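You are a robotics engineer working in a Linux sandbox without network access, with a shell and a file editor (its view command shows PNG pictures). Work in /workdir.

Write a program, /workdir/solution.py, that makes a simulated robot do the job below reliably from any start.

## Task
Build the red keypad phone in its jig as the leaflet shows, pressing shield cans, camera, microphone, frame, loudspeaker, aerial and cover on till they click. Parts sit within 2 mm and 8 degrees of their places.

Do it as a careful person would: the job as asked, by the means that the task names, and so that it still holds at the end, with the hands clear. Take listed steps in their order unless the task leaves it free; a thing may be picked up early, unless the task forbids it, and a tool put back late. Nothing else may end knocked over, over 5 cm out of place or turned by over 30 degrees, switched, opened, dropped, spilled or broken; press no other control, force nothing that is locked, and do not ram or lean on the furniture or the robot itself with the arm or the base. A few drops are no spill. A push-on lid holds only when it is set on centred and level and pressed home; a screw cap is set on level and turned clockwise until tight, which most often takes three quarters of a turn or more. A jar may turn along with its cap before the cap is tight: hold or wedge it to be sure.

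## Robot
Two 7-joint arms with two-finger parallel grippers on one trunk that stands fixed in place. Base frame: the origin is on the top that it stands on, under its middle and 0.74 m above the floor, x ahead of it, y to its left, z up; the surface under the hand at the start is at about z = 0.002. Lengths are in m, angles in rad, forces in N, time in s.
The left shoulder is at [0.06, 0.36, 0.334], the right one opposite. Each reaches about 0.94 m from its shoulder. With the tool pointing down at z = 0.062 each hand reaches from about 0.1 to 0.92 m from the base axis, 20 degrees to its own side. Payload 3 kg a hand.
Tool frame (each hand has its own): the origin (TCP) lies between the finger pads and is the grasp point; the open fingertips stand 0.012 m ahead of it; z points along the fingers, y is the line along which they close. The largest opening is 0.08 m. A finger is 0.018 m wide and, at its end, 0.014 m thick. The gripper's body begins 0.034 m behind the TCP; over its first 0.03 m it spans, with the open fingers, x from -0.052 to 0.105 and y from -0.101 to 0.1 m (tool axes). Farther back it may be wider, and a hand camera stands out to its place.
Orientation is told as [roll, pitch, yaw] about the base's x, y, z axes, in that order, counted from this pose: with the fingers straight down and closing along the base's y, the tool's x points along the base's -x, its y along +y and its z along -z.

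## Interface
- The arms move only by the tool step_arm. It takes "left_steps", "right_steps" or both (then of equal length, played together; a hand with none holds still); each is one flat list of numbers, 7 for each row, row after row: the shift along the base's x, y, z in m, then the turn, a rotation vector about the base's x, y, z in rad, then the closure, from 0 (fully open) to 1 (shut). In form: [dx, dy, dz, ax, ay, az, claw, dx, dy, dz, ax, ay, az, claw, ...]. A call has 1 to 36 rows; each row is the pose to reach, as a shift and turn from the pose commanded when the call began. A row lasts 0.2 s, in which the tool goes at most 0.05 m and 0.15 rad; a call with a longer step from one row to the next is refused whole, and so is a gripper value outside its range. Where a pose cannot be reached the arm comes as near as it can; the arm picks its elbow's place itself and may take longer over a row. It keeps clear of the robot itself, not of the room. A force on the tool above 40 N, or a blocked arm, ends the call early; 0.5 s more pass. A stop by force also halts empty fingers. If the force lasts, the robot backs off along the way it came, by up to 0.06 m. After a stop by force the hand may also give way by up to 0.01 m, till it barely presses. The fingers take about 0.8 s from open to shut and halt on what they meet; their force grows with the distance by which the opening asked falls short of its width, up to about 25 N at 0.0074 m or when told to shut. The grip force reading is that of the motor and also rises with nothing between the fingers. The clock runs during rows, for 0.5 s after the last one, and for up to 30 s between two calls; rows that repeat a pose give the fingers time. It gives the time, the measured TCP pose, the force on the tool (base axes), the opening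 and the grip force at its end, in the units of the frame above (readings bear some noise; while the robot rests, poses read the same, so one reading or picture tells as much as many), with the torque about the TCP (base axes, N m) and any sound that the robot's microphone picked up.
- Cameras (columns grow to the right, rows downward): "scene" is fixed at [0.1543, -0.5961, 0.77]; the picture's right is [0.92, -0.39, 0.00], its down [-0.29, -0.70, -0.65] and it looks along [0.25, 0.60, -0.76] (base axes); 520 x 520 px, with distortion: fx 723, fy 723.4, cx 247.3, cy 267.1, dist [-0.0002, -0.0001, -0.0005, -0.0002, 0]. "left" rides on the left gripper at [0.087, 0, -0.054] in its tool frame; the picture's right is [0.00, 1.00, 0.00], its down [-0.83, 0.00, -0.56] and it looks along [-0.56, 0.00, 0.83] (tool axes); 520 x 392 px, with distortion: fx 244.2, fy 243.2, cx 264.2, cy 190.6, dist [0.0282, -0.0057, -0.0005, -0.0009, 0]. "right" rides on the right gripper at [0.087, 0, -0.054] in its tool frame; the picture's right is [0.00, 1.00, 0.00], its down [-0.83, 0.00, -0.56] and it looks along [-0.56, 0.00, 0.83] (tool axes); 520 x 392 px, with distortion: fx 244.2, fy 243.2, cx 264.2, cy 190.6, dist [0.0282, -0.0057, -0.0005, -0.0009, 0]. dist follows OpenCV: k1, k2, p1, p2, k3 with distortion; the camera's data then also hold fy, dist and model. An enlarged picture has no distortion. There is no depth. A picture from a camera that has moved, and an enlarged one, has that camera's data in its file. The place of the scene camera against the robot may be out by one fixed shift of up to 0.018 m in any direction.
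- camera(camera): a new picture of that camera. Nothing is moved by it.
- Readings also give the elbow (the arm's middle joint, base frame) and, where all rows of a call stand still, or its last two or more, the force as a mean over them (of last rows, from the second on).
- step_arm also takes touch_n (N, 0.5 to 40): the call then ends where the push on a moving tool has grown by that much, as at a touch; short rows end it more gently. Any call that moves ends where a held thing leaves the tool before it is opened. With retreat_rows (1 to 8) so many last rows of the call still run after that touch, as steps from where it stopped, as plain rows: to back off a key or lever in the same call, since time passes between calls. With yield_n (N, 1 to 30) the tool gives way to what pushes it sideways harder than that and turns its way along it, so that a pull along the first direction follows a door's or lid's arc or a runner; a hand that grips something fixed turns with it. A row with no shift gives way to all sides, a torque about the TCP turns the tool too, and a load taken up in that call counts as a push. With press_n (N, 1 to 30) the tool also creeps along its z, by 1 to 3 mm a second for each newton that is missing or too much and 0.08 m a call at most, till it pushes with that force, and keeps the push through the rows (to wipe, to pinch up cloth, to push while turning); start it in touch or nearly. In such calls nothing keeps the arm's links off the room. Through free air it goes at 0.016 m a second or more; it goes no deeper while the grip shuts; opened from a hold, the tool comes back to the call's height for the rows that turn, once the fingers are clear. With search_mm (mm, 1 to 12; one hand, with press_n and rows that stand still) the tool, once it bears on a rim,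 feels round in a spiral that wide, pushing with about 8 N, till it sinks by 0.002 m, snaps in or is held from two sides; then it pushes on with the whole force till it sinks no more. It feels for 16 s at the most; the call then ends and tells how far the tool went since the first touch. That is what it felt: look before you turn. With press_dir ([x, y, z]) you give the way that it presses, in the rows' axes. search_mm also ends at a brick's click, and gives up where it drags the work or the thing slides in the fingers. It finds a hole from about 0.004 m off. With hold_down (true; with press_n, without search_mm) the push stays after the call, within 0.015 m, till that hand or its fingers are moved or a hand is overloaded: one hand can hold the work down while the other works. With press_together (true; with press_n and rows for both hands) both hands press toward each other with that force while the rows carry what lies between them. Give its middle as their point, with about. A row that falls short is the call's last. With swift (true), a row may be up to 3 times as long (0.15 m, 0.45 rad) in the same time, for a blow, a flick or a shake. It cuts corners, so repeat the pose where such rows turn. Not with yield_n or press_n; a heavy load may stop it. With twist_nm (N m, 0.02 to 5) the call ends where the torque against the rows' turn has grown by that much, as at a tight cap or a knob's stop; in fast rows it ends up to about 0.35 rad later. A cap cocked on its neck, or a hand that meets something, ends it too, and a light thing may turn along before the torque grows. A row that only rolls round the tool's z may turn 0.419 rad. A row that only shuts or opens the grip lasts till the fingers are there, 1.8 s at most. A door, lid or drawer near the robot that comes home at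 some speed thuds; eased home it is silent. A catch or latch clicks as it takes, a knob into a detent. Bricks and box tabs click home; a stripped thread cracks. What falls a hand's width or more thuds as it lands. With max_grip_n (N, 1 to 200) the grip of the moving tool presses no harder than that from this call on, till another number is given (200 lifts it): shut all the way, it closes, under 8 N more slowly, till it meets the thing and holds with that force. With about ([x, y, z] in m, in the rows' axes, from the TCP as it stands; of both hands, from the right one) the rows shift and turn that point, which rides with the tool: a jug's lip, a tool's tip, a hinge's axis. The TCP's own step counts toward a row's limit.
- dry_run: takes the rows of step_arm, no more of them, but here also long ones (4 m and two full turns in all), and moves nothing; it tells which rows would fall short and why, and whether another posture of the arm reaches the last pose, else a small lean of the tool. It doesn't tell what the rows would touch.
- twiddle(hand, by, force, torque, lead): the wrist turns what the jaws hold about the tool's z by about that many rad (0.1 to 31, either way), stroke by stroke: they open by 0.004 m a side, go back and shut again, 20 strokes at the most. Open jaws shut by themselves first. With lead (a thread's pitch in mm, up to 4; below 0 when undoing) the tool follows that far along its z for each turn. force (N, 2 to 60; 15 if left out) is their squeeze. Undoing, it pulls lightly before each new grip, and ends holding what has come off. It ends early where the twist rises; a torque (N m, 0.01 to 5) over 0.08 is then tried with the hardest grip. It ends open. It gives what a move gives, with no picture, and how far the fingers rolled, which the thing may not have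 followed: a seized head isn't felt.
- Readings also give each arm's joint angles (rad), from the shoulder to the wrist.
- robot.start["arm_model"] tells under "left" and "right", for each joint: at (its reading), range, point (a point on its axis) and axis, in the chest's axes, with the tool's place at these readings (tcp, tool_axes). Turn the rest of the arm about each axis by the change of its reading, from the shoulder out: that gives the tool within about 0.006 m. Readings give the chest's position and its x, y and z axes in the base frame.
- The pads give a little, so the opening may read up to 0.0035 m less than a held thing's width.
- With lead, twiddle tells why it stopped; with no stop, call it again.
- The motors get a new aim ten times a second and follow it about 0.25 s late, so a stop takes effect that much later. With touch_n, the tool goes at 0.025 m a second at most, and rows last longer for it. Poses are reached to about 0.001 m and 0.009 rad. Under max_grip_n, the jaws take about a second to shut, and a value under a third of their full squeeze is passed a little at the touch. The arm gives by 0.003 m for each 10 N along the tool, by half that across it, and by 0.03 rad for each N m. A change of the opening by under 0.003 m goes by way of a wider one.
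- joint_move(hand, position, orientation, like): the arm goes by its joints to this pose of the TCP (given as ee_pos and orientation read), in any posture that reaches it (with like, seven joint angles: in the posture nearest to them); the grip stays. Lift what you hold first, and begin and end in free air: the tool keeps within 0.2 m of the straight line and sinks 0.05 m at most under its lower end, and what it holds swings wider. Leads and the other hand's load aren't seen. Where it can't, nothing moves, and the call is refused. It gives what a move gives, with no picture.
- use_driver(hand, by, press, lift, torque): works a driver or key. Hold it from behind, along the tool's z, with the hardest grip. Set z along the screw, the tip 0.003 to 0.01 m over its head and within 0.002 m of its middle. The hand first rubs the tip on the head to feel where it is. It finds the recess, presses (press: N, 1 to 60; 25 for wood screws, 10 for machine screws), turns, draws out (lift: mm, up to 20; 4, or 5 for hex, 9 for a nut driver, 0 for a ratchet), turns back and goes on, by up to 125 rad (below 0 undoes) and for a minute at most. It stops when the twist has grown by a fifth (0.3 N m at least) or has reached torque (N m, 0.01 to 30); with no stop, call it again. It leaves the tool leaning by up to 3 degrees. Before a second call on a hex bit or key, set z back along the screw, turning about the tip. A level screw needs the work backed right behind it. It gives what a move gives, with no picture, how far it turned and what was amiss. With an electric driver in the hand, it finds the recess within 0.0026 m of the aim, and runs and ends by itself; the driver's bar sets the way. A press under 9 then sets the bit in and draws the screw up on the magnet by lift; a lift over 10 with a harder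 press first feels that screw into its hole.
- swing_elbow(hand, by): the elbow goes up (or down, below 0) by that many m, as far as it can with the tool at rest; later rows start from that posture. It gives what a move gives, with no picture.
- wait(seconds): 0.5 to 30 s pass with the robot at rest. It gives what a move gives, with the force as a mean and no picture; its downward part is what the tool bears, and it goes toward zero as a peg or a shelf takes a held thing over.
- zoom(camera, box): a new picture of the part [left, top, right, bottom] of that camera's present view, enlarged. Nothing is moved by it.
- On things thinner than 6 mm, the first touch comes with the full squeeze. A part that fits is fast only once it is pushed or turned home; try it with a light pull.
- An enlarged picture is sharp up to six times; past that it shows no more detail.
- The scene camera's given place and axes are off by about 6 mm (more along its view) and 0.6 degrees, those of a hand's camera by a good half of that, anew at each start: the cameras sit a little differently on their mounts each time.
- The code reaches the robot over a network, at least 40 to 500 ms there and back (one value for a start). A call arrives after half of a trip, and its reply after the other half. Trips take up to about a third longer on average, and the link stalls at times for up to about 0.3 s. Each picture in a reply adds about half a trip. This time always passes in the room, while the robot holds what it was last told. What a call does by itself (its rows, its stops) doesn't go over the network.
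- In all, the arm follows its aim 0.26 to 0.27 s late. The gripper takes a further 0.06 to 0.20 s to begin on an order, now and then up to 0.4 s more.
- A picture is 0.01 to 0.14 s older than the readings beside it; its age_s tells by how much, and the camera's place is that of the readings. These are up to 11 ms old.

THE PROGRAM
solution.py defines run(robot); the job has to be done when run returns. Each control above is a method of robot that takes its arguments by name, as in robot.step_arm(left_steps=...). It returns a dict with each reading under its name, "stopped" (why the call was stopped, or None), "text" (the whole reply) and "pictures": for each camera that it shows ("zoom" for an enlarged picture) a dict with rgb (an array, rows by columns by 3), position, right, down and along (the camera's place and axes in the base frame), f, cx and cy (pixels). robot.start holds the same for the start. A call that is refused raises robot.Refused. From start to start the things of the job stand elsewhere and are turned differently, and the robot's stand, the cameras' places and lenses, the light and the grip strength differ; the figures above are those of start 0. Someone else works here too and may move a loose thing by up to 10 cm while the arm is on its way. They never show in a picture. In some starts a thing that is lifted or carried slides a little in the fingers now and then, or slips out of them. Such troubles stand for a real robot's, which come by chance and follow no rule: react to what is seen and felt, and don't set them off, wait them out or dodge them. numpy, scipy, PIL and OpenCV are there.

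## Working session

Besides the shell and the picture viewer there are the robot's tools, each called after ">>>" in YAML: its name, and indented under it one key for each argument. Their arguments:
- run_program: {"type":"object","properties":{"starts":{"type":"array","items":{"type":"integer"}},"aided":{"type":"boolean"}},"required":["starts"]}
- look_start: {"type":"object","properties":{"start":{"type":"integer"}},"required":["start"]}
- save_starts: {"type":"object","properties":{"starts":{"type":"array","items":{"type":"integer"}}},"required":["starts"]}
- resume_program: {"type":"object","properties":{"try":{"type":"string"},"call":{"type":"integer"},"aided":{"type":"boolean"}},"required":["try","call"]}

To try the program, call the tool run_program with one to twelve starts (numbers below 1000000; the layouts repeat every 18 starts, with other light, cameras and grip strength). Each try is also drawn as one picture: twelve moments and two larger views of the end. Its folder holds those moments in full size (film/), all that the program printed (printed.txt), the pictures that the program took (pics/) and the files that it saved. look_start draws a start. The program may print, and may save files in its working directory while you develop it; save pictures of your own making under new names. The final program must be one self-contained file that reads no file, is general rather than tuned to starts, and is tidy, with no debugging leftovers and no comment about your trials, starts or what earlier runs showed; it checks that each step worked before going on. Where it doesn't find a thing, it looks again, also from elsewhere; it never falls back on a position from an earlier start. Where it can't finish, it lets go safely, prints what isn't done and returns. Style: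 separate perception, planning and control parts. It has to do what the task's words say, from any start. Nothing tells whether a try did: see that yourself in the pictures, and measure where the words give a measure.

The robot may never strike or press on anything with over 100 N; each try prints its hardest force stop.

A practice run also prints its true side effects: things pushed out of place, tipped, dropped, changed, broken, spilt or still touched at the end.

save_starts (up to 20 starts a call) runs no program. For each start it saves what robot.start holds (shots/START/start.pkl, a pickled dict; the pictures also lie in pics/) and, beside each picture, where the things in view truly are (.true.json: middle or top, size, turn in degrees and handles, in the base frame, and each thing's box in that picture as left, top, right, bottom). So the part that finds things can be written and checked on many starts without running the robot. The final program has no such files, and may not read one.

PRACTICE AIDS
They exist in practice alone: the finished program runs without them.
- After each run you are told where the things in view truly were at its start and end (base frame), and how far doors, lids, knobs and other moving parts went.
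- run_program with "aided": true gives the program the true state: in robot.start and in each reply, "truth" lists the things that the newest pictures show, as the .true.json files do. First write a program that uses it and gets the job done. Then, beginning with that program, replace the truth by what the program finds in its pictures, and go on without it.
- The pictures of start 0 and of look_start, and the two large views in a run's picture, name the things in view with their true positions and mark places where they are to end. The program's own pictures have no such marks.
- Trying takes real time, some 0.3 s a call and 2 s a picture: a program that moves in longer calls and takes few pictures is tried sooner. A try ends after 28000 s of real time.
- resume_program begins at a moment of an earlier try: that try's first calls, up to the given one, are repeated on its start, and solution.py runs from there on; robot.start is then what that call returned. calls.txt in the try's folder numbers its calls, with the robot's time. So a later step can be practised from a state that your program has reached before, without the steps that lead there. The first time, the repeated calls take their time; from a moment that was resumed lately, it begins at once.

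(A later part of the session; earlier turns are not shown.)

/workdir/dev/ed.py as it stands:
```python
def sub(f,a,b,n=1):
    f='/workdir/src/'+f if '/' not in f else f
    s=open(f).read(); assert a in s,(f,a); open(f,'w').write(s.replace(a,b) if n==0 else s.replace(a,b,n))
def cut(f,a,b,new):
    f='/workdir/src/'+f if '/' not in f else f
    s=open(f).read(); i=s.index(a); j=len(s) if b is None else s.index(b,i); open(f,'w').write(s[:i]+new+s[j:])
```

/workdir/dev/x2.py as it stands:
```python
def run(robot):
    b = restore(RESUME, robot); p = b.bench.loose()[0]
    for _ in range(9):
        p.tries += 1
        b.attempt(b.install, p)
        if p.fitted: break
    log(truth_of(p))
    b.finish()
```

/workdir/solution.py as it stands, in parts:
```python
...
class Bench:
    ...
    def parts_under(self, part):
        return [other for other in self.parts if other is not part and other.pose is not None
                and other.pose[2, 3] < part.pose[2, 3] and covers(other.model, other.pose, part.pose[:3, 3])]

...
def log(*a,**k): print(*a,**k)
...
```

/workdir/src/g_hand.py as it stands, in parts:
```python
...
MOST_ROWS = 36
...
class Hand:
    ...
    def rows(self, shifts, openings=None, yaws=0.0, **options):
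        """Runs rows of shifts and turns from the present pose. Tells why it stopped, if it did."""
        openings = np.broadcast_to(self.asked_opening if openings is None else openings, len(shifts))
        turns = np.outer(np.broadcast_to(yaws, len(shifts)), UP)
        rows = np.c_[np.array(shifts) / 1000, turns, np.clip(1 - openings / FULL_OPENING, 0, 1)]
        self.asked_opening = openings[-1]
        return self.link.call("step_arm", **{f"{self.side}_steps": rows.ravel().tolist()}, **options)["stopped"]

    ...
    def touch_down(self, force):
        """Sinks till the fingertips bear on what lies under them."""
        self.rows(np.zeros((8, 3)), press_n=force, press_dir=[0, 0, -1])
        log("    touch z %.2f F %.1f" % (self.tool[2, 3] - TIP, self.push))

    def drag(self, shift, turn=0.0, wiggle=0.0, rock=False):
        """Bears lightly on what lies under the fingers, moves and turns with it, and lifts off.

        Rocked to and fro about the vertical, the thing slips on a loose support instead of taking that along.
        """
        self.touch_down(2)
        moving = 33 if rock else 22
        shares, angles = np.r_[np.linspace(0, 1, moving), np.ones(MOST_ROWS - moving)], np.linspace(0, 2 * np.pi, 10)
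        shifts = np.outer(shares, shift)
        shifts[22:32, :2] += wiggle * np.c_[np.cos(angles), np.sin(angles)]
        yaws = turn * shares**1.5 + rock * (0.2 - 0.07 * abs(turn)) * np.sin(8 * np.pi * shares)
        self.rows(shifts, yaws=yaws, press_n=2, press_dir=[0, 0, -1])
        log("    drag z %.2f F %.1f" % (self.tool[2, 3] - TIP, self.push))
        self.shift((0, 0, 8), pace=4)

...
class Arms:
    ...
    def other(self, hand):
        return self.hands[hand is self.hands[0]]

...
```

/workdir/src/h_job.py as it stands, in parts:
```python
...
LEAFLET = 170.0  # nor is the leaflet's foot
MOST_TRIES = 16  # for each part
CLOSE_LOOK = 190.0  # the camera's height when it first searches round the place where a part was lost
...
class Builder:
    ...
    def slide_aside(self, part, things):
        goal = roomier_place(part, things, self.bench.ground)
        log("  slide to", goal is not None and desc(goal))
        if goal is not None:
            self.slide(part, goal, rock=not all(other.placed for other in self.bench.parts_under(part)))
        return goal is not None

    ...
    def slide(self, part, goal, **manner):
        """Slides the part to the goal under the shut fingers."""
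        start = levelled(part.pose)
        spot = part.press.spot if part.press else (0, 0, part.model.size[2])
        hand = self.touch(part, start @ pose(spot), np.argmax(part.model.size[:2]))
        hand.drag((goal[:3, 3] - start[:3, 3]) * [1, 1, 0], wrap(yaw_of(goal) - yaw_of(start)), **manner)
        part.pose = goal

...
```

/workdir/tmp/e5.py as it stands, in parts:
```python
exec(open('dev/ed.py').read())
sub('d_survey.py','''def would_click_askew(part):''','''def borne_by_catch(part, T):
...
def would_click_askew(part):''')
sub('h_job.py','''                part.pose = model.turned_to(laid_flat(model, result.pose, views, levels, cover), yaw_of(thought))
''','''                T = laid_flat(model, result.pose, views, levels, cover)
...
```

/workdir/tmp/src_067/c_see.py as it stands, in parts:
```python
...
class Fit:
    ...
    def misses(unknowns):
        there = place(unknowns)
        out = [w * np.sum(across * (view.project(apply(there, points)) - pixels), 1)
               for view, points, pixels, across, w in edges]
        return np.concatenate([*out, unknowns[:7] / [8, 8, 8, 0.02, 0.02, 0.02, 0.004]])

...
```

>>> resume_program:
  try: "067_start29"
  call: 693

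```text
start 29: the program ran to its end; ended at 1081 s after 115 calls; force stops 1, the hardest at 40 N; side effects: none; picture: runs/071_start29/film.png
truly, at the start (base frame, m): front shell middle [0.484, 0.356, 0.006], turned -133.0 degrees; keypad middle [0.239, 0.184, 0.015], turned -103.0 degrees; display middle [0.261, 0.26, 0.015], turned -110.0 degrees; earpiece middle [0.318, -0.105, 0.015], turned -112.0 degrees; circuit board middle [0.284, 0.339, 0.015], turned -104.0 degrees; sim card middle [0.184, -0.184, 0.013], turned -112.0 degrees; phone battery middle [0.416, -0.224, 0.006], turned 123.0 degrees; large shield can middle [0.356, 0.06, 0.013], turned 72.0 degrees; small shield can middle [0.282, -0.192, 0.012], turned -112.0 degrees; inner frame middle [0.427, 0.101, 0.005], turned 8.0 degrees; round loudspeaker middle [0.259, -0.126, 0.016], turned -112.0 degrees; aerial middle [0.208, -0.125, 0.015], turned -112.0 degrees; back cover middle [0.445, -0.062, 0.008], turned -14.0 degrees; leaflet middle [0.637, 0.04, 0.135], turned -92.0 degrees; clamp knob middle [0.365, -0.35, 0.014], turned -90.0 degrees; pillar middle [0.395, -0.445, 0.086], turned -90.0 degrees
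truly, at the end (base frame, m): front shell middle [0.315, 0.02, 0.016], turned -90.0 degrees; circuit board middle [0.315, 0.02, 0.019], turned -90.0 degrees; sim card middle [0.184, -0.184, 0.013], turned -112.0 degrees; phone battery middle [0.416, -0.224, 0.006], turned 123.0 degrees; large shield can middle [0.412, 0.127, 0.007], turned 16.0 degrees; small shield can middle [0.344, 0.006, 0.02], turned -90.0 degrees; inner frame middle [0.415, 0.148, 0.005], turned 5.0 degrees; round loudspeaker middle [0.259, -0.126, 0.016], turned -112.0 degrees; aerial middle [0.208, -0.125, 0.015], turned -112.0 degrees; back cover middle [0.445, -0.062, 0.008], turned -14.0 degrees; ribbed parts mat middle [0.261, 0.26, 0.008], turned -106.0 degrees; leaflet middle [0.637, 0.04, 0.135], turned -92.0 degrees; small parts mat middle [0.25, -0.148, 0.008], turned -112.0 degrees; pillar middle [0.395, -0.445, 0.086], turned -90.0 degrees; gooseneck light middle [0.335, -0.454, 0.048], turned -90.0 degrees; gooseneck light middle [0.275, -0.454, 0.048], turned -90.0 degrees
one
## (0.3, 0.5, 12, 2) -3.70 -27.25 3.80 yaw -178.7 tilt 0.0 | frame 419.97 130.73 2.00 yaw 6.8 tilt 0.0
    touch z 8.20 F 0.4
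   steep 0.78 -0.26 -3.39 0.00 yaw -2.0 tilt 0.0
   neighbour inner frame 0.54 -0.13 7.76 -0.00 yaw 0.0 tilt 0.0
    guise 0 0.78 sup 0.88 like 0.98 marks 0.91 corner 0.97 E 1.05 cred 1.0 418.68 112.54 5.34 yaw -174.1 tilt 0.8 
    guise 1 0.81 sup 0.86 like 0.98 marks 0.35 corner 0.97 E 0.62 cred 0.8 418.58 112.52 5.28 yaw -174.1 tilt 0.9 
   found guise 0 418.68 112.54 5.34 yaw -174.1 tilt 0.8 sup 0.88 like 0.98 | None
## (0.12, 1, 12, 2) -3.77 -25.68 3.80 yaw 179.2 tilt 0.0 | frame 418.93 138.42 2.00 yaw 6.8 tilt 0.0
    touch z 8.10 F 5.9
   steep 0.79 0.33 -4.72 0.00 yaw 0.5 tilt 0.0
   neighbour inner frame 0.53 -0.83 5.77 -0.00 yaw -0.2 tilt 0.0
    guise 0 0.80 sup 0.89 like 0.99 marks 0.92 corner 0.99 E 1.11 cred 1.0 416.73 123.14 5.82 yaw -173.5 tilt 0.4 
    guise 1 0.81 sup 0.87 like 0.99 marks 0.35 corner 0.99 E 0.65 cred 0.8 416.72 123.14 5.65 yaw -173.5 tilt 0.6 
   found guise 0 416.73 123.14 5.82 yaw -173.5 tilt 0.4 sup 0.89 like 0.99 | None
## (0.2, 1, 12, 5) -3.11 -20.65 3.80 yaw 179.8 tilt 0.0 | frame 417.42 144.05 2.00 yaw 6.6 tilt 0.0
    touch z 8.10 F 2.3
   steep 0.81 1.03 -2.35 0.00 yaw -2.9 tilt 0.0
   neighbour inner frame 0.53 -0.77 6.13 -0.00 yaw -0.3 tilt 0.0
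    guise 0 0.79 sup 0.90 like 0.99 marks 0.91 corner 0.98 E 1.10 cred 1.0 414.72 131.31 6.04 yaw -176.6 tilt 0.4 
    guise 1 0.84 sup 0.90 like 0.99 marks 0.35 corner 0.98 E 0.68 cred 0.8 414.70 131.31 5.88 yaw -176.5 tilt 0.5 
   found guise 0 414.72 131.31 6.04 yaw -176.6 tilt 0.4 sup 0.90 like 0.99 | None
## (0.45, 0.5, 12, 2) -3.14 -18.57 3.80 yaw 177.0 tilt 0.0 | frame 415.95 150.05 2.00 yaw 6.3 tilt 0.0
    touch z 8.10 F 6.2
      stopped stopped in row 8 (left hand): the force on the tool passed its limit at 40 N (the readings are from after the stop); the commanded pose is now the measured one at call 798 step_arm
   steep 0.77 3.83 -1.96 0.00 yaw 12.5 tilt 0.0
   neighbour inner frame 0.51 -0.98 -2.55 -0.00 yaw -1.3 tilt 0.0
    guise 0 0.78 sup 0.89 like 0.98 marks 0.90 corner 0.98 E 1.06 cred 1.0 411.54 126.95 5.99 yaw -164.2 tilt 0.7 
    guise 1 0.78 sup 0.88 like 0.98 marks 0.35 corner 0.98 E 0.64 cred 0.8 411.48 126.95 5.89 yaw -164.3 tilt 1.0 
   found guise 0 411.54 126.95 5.99 yaw -164.2 tilt 0.7 sup 0.89 like 0.98 | None
## (0.2, 2, -12, 5) -5.53 -20.04 4.01 yaw -169.2 tilt 0.0 | frame 415.26 147.42 2.00 yaw 5.0 tilt 0.0
```

```bash
cd /workdir && grep -E "^##|^F" runs/071_start29/printed.txt
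```

```text
## start -3.87 -35.13 3.80 yaw 178.6 tilt 0.0 | frame 423.28 113.06 2.00 yaw 8.0 tilt 0.0
## (0.2, 1, 12, 2) -3.56 -33.16 3.80 yaw -177.4 tilt 0.0 | frame 422.33 119.84 2.00 yaw 6.8 tilt 0.0
## (0.3, 1, 12, 2) -4.25 -31.08 3.80 yaw -177.3 tilt 0.0 | frame 422.22 123.96 2.00 yaw 6.4 tilt 0.0
## (0.3, 0.5, 12, 2) -3.70 -27.25 3.80 yaw -178.7 tilt 0.0 | frame 419.97 130.73 2.00 yaw 6.8 tilt 0.0
## (0.12, 1, 12, 2) -3.77 -25.68 3.80 yaw 179.2 tilt 0.0 | frame 418.93 138.42 2.00 yaw 6.8 tilt 0.0
## (0.2, 1, 12, 5) -3.11 -20.65 3.80 yaw 179.8 tilt 0.0 | frame 417.42 144.05 2.00 yaw 6.6 tilt 0.0
## (0.45, 0.5, 12, 2) -3.14 -18.57 3.80 yaw 177.0 tilt 0.0 | frame 415.95 150.05 2.00 yaw 6.3 tilt 0.0
## (0.2, 2, -12, 5) -5.53 -20.04 4.01 yaw -169.2 tilt 0.0 | frame 415.26 147.42 2.00 yaw 5.0 tilt 0.0
```

```bash
cd /workdir && cat > tmp/e1.py <<'E'
exec(open('dev/ed.py').read())
cut('g_hand.py','    def drag(','        log("    drag','''    def drag(self, shift, turn=0.0, wiggle=0.0, rock=0.0):
        """Bears lightly on what lies under the fingers, moves and turns with it, and lifts off.

        Rocked to and fro about the vertical, the thing slips on a loose support instead of taking that along.
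        """
        self.touch_down(2)
        shares, angles = np.r_[np.linspace(0, 1, 22), np.ones(MOST_ROWS - 22)], np.linspace(0, 2 * np.pi, 10)
        shifts = np.outer(shares, shift)
        shifts[22:32, :2] += wiggle * np.c_[np.cos(angles), np.sin(angles)]
        yaws = turn * shares**1.5 + max(rock - abs(turn) / 4, 0) * np.sin(2 * np.pi * shares)
        self.rows(shifts, yaws=yaws, press_n=2, press_dir=[0, 0, -1])
''')
sub('h_job.py','''rock=not all(other.placed for other in self.bench.parts_under(part)))''','''rock=0.28 * any(not other.placed for other in self.bench.parts_under(part)))''')
E
python tmp/e1.py; R=runs/067_start29/state_0693.pk dev/build.sh dev/x2.py; sed -i 's/range(9)/range(13)/' solution.py; grep -n "range(13)" solution.py
```

```text
3071:    for _ in range(13):
```

>>> resume_program:
  try: "067_start29"
  call: 693

```text
start 29: the program ran to its end; ended at 1256 s after 207 calls; force stops 0; side effects: none; picture: runs/072_start29/film.png
truly, at the start (base frame, m): front shell middle [0.484, 0.356, 0.006], turned -133.0 degrees; keypad middle [0.239, 0.184, 0.015], turned -103.0 degrees; display middle [0.261, 0.26, 0.015], turned -110.0 degrees; earpiece middle [0.318, -0.105, 0.015], turned -112.0 degrees; circuit board middle [0.284, 0.339, 0.015], turned -104.0 degrees; sim card middle [0.184, -0.184, 0.013], turned -112.0 degrees; phone battery middle [0.416, -0.224, 0.006], turned 123.0 degrees; large shield can middle [0.356, 0.06, 0.013], turned 72.0 degrees; small shield can middle [0.282, -0.192, 0.012], turned -112.0 degrees; inner frame middle [0.427, 0.101, 0.005], turned 8.0 degrees; round loudspeaker middle [0.259, -0.126, 0.016], turned -112.0 degrees; aerial middle [0.208, -0.125, 0.015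], turned -112.0 degrees; back cover middle [0.445, -0.062, 0.008], turned -14.0 degrees; leaflet middle [0.637, 0.04, 0.135], turned -92.0 degrees; clamp knob middle [0.365, -0.35, 0.014], turned -90.0 degrees; pillar middle [0.395, -0.445, 0.086], turned -90.0 degrees
truly, at the end (base frame, m): front shell middle [0.315, 0.02, 0.016], turned -90.0 degrees; circuit board middle [0.315, 0.02, 0.019], turned -90.0 degrees; torch module middle [0.232, -0.067, 0.016], turned -112.0 degrees; sim card middle [0.184, -0.184, 0.013], turned -112.0 degrees; phone battery middle [0.416, -0.224, 0.006], turned 123.0 degrees; large shield can middle [0.344, 0.029, 0.02], turned 90.0 degrees; small shield can middle [0.344, 0.006, 0.02], turned -90.0 degrees; inner frame middle [0.416, 0.132, 0.005], turned 9.0 degrees; round loudspeaker middle [0.259, -0.126, 0.016], turned -112.0 degrees; aerial middle [0.208, -0.125, 0.015], turned -112.0 degrees; back cover middle [0.445, -0.062, 0.008], turned -14.0 degrees; pillar middle [0.395, -0.445, 0.086], turned -90.0 degrees; gooseneck light middle [0.335, -0.454, 0.048], turned -90.0 degrees; gooseneck light middle [0.275, -0.454, 0.048], turned -90.0 degrees; microscope base middle [0.345, -0.595, 0.019], turned -90.0 degrees; peg rack middle [0.335, -0.445, 0.013], turned -90.0 degrees
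 steep 0.73 -0.05 2.18 0.00 yaw 1.2 tilt 0.0
   neighbour inner frame 0.46 -0.53 1.19 -0.00 yaw -0.3 tilt 0.0
    guise 0 0.74 sup 0.86 like 0.95 marks 0.88 corner 0.96 E 0.93 cred 1.0 416.50 111.62 6.01 yaw -167.7 tilt 0.4 
    guise 1 0.75 sup 0.85 like 0.95 marks 0.35 corner 0.96 E 0.57 cred 0.8 416.56 111.64 5.90 yaw -167.6 tilt 0.5 
   found guise 0 416.50 111.62 6.01 yaw -167.7 tilt 0.4 sup 0.86 like 0.95 | None
  plan large shield can 416.34 111.70 5.80 yaw -167.6 tilt 0.0 aside ('left', 1, 'cost 9.0 open 22 turn 0', '-10.92 -0.00 12.65 yaw -0.0 tilt 0.0')
   before grip [-0.16  0.41  0.  ] sup 0.91 F 0.8
   held [ 0.02 -0.8   0.45] [0.02 0.44 0.04] sup 0.86 w 19.50
    low 1 floor 38
   held [ 0.01 -0.01 -0.08] [ 0.13 -0.39 -0.04] sup 0.89 w 19.50
   release at [ 0.   -0.    0.43] F -0.5
 -- try large shield can None call 848 real 286
  plan large shield can 344.75 109.65 2.66 yaw -90.4 tilt 0.0 direct ('left', 1, 'cost 1.4 open 25 turn 0', '0.00 0.00 12.80 yaw 0.0 tilt 0.0')
   steep 0.86 0.20 0.14 0.00 yaw 0.0 tilt 0.0
    guise 0 0.85 sup 0.90 like 0.99 marks 0.92 corner 0.99 E 1.15 cred 1.0 344.81 109.44 2.32 yaw -90.3 tilt 0.3 
    guise 1 0.88 sup 0.89 like 0.99 marks 0.35 corner 0.99 E 0.69 cred 0.8 344.80 109.48 2.17 yaw -90.2 tilt 0.3 
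   found guise 0 344.81 109.44 2.32 yaw -90.3 tilt 0.3 sup 0.90 like 0.99 | None
  plan large shield can 344.75 109.20 2.00 yaw -90.3 tilt 0.0 direct ('left', 1, 'cost 1.4 open 25 turn 0', '0.00 0.00 12.80 yaw 0.0 tilt 0.0')
   before grip [-0.34 -0.05  0.06] sup 0.94 F 0.0
   held [ 0.02 -0.02  0.13] [-0.24  0.13 -0.06] sup 0.90 w 19.70
    low 1 floor 39
   held [ 0.01  0.02 -0.03] [ 0.02  0.01 -0.13] sup 0.86 w 19.70
   release at [-0.   -0.    1.62] F -0.5
   host circuit board 0.19 -0.07 15.00 yaw -0.0 tilt 0.0
   host front shell -0.17 0.49 10.00 yaw 0.2 tilt 0.0 sup 0.72 vis 0.38
   RESULT large shield can [0.01 0.28 1.01] [-0.15 -0.41  0.29] misfit 0.32 1.12 sup 0.88 like 0.98 marks 0.95 | None
    press z 22.20 F -0.3
    press z 22.20 F 0.3
      heard snap at call 890 step_arm
    press z 21.20 F 0.4
   host circuit board 0.16 0.01 15.00 yaw -0.0 tilt 0.0
   host front shell -0.07 0.57 10.00 yaw -0.1 tilt 0.0 sup 0.72 vis 0.38
   RESULT large shield can [ 0.14  0.2  -0.14] [-0.23 -0.42  0.27] misfit 0.28 -0.02 sup 0.91 like 0.98 marks 0.95 | None
None
Not fitted: microphone, camera, inner frame, aerial, vibration motor, loudspeaker, SIM card, torch, earphone jack, battery, back cover
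clock 1256.2
```

```bash
cd /workdir && grep -E "try |slide to|neighbour|found|push|RESULT" runs/072_start29/printed.txt | cut -c1-170
```

```text
 -- try large shield can None call 693 real 1
   neighbour inner frame 0.40 -1.07 13.73 -0.00 yaw -0.3 tilt 0.0
   found guise 0 424.46 77.69 5.80 yaw -173.4 tilt 0.7 sup 0.89 like 0.96 | None
  slide to 422.60 94.14 5.80 yaw -173.4 tilt 0.0
 -- try large shield can None call 709 real 38
   neighbour inner frame 0.43 -0.86 5.48 -0.00 yaw 0.5 tilt 0.0
   found guise 0 422.99 86.90 5.68 yaw -170.4 tilt 0.6 sup 0.89 like 0.96 | None
  slide to 421.13 98.72 5.80 yaw -170.4 tilt 0.0
 -- try large shield can None call 724 real 74
   neighbour inner frame 0.37 0.30 3.39 -0.00 yaw -0.7 tilt 0.0
   found guise 0 422.31 94.20 5.77 yaw -169.7 tilt 0.6 sup 0.81 like 0.95 | None
  slide to 420.97 101.77 5.80 yaw -169.5 tilt 0.0
 -- try large shield can None call 739 real 109
   neighbour inner frame 0.41 -1.46 2.70 -0.00 yaw 1.4 tilt 0.0
   found guise 0 421.16 97.78 6.53 yaw -169.3 tilt 0.2 sup 0.89 like 0.95 | None
  slide to 419.16 105.10 5.80 yaw -169.2 tilt 0.0
 -- try large shield can None call 754 real 139
   neighbour inner frame 0.45 -0.45 3.58 -0.00 yaw -0.5 tilt 0.0
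   found guise 0 418.84 101.94 5.41 yaw -169.3 tilt 1.1 sup 0.75 like 0.97 | None
  slide to 418.06 108.21 5.80 yaw -169.4 tilt 0.0
 -- try large shield can None call 769 real 169
   neighbour inner frame 0.45 -1.05 1.94 0.00 yaw 0.1 tilt 0.0
   found guise 0 418.51 104.07 5.46 yaw -164.8 tilt 0.6 sup 0.89 like 0.97 | None
  slide to 417.26 109.99 5.80 yaw -164.9 tilt 0.0
 -- try large shield can None call 784 real 198
   neighbour inner frame 0.46 -0.54 1.63 0.00 yaw -0.1 tilt 0.0
   found guise 0 417.66 106.75 6.17 yaw -163.6 tilt 0.2 sup 0.84 like 0.95 | None
  slide to 416.08 111.11 5.80 yaw -169.3 tilt 0.0
 -- try large shield can None call 799 real 227
   neighbour inner frame 0.43 -0.04 1.45 -0.00 yaw 0.2 tilt 0.0
   found guise 0 416.63 109.22 5.63 yaw -168.7 tilt 0.6 sup 0.87 like 0.96 | None
  slide to 415.95 113.62 5.80 yaw -168.9 tilt 0.0
 -- try large shield can None call 814 real 255
   neighbour inner frame 0.46 -0.53 1.19 -0.00 yaw -0.3 tilt 0.0
   found guise 0 416.50 111.62 6.01 yaw -167.7 tilt 0.4 sup 0.86 like 0.95 | None
 -- try large shield can None call 848 real 286
   found guise 0 344.81 109.44 2.32 yaw -90.3 tilt 0.3 sup 0.90 like 0.99 | None
   RESULT large shield can [0.01 0.28 1.01] [-0.15 -0.41  0.29] misfit 0.32 1.12 sup 0.88 like 0.98 marks 0.95 | None
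   RESULT large shield can [ 0.14  0.2  -0.14] [-0.23 -0.42  0.27] misfit 0.28 -0.02 sup 0.91 like 0.98 marks 0.95 | None
```

```bash
cd /workdir && sed -i 's/^MOST_TRIES = 16/MOST_TRIES = 20/' src/h_job.py && dev/build.sh
cat dev/sum.sh
```

```text
#!/bin/bash
# dev/sum.sh NNN : one summary per try
for d in /workdir/runs/$1_start*; do f=$d/printed.txt
echo "$(basename $d): snaps $(grep -o 'heard.*' $f | grep -o snap | wc -l) pops $(grep 'heard' $f | grep -c pop) tries $(grep -c ' -- try' $f) refused $(grep -c '^refused' $f) highcarry $(grep -c 'low None' $f) | $(tail -2 $f | tr '\n' ' ' | cut -c1-90)"
awk '/^== /{p=$0; sub(/ clock.*/,"",p)} /^(the |stopped|there|no hand|joint_move|step_arm|Traceback)/{print "      ",p,":",substr($0,1,110)} /heard/&&!/heard snap at/{print "      ",p,":",$0} /^  (haul|rake|slide|push|tip)/{print "      ",p,":",$0}' $f | uniq -c | head -${2:-12}
done
```

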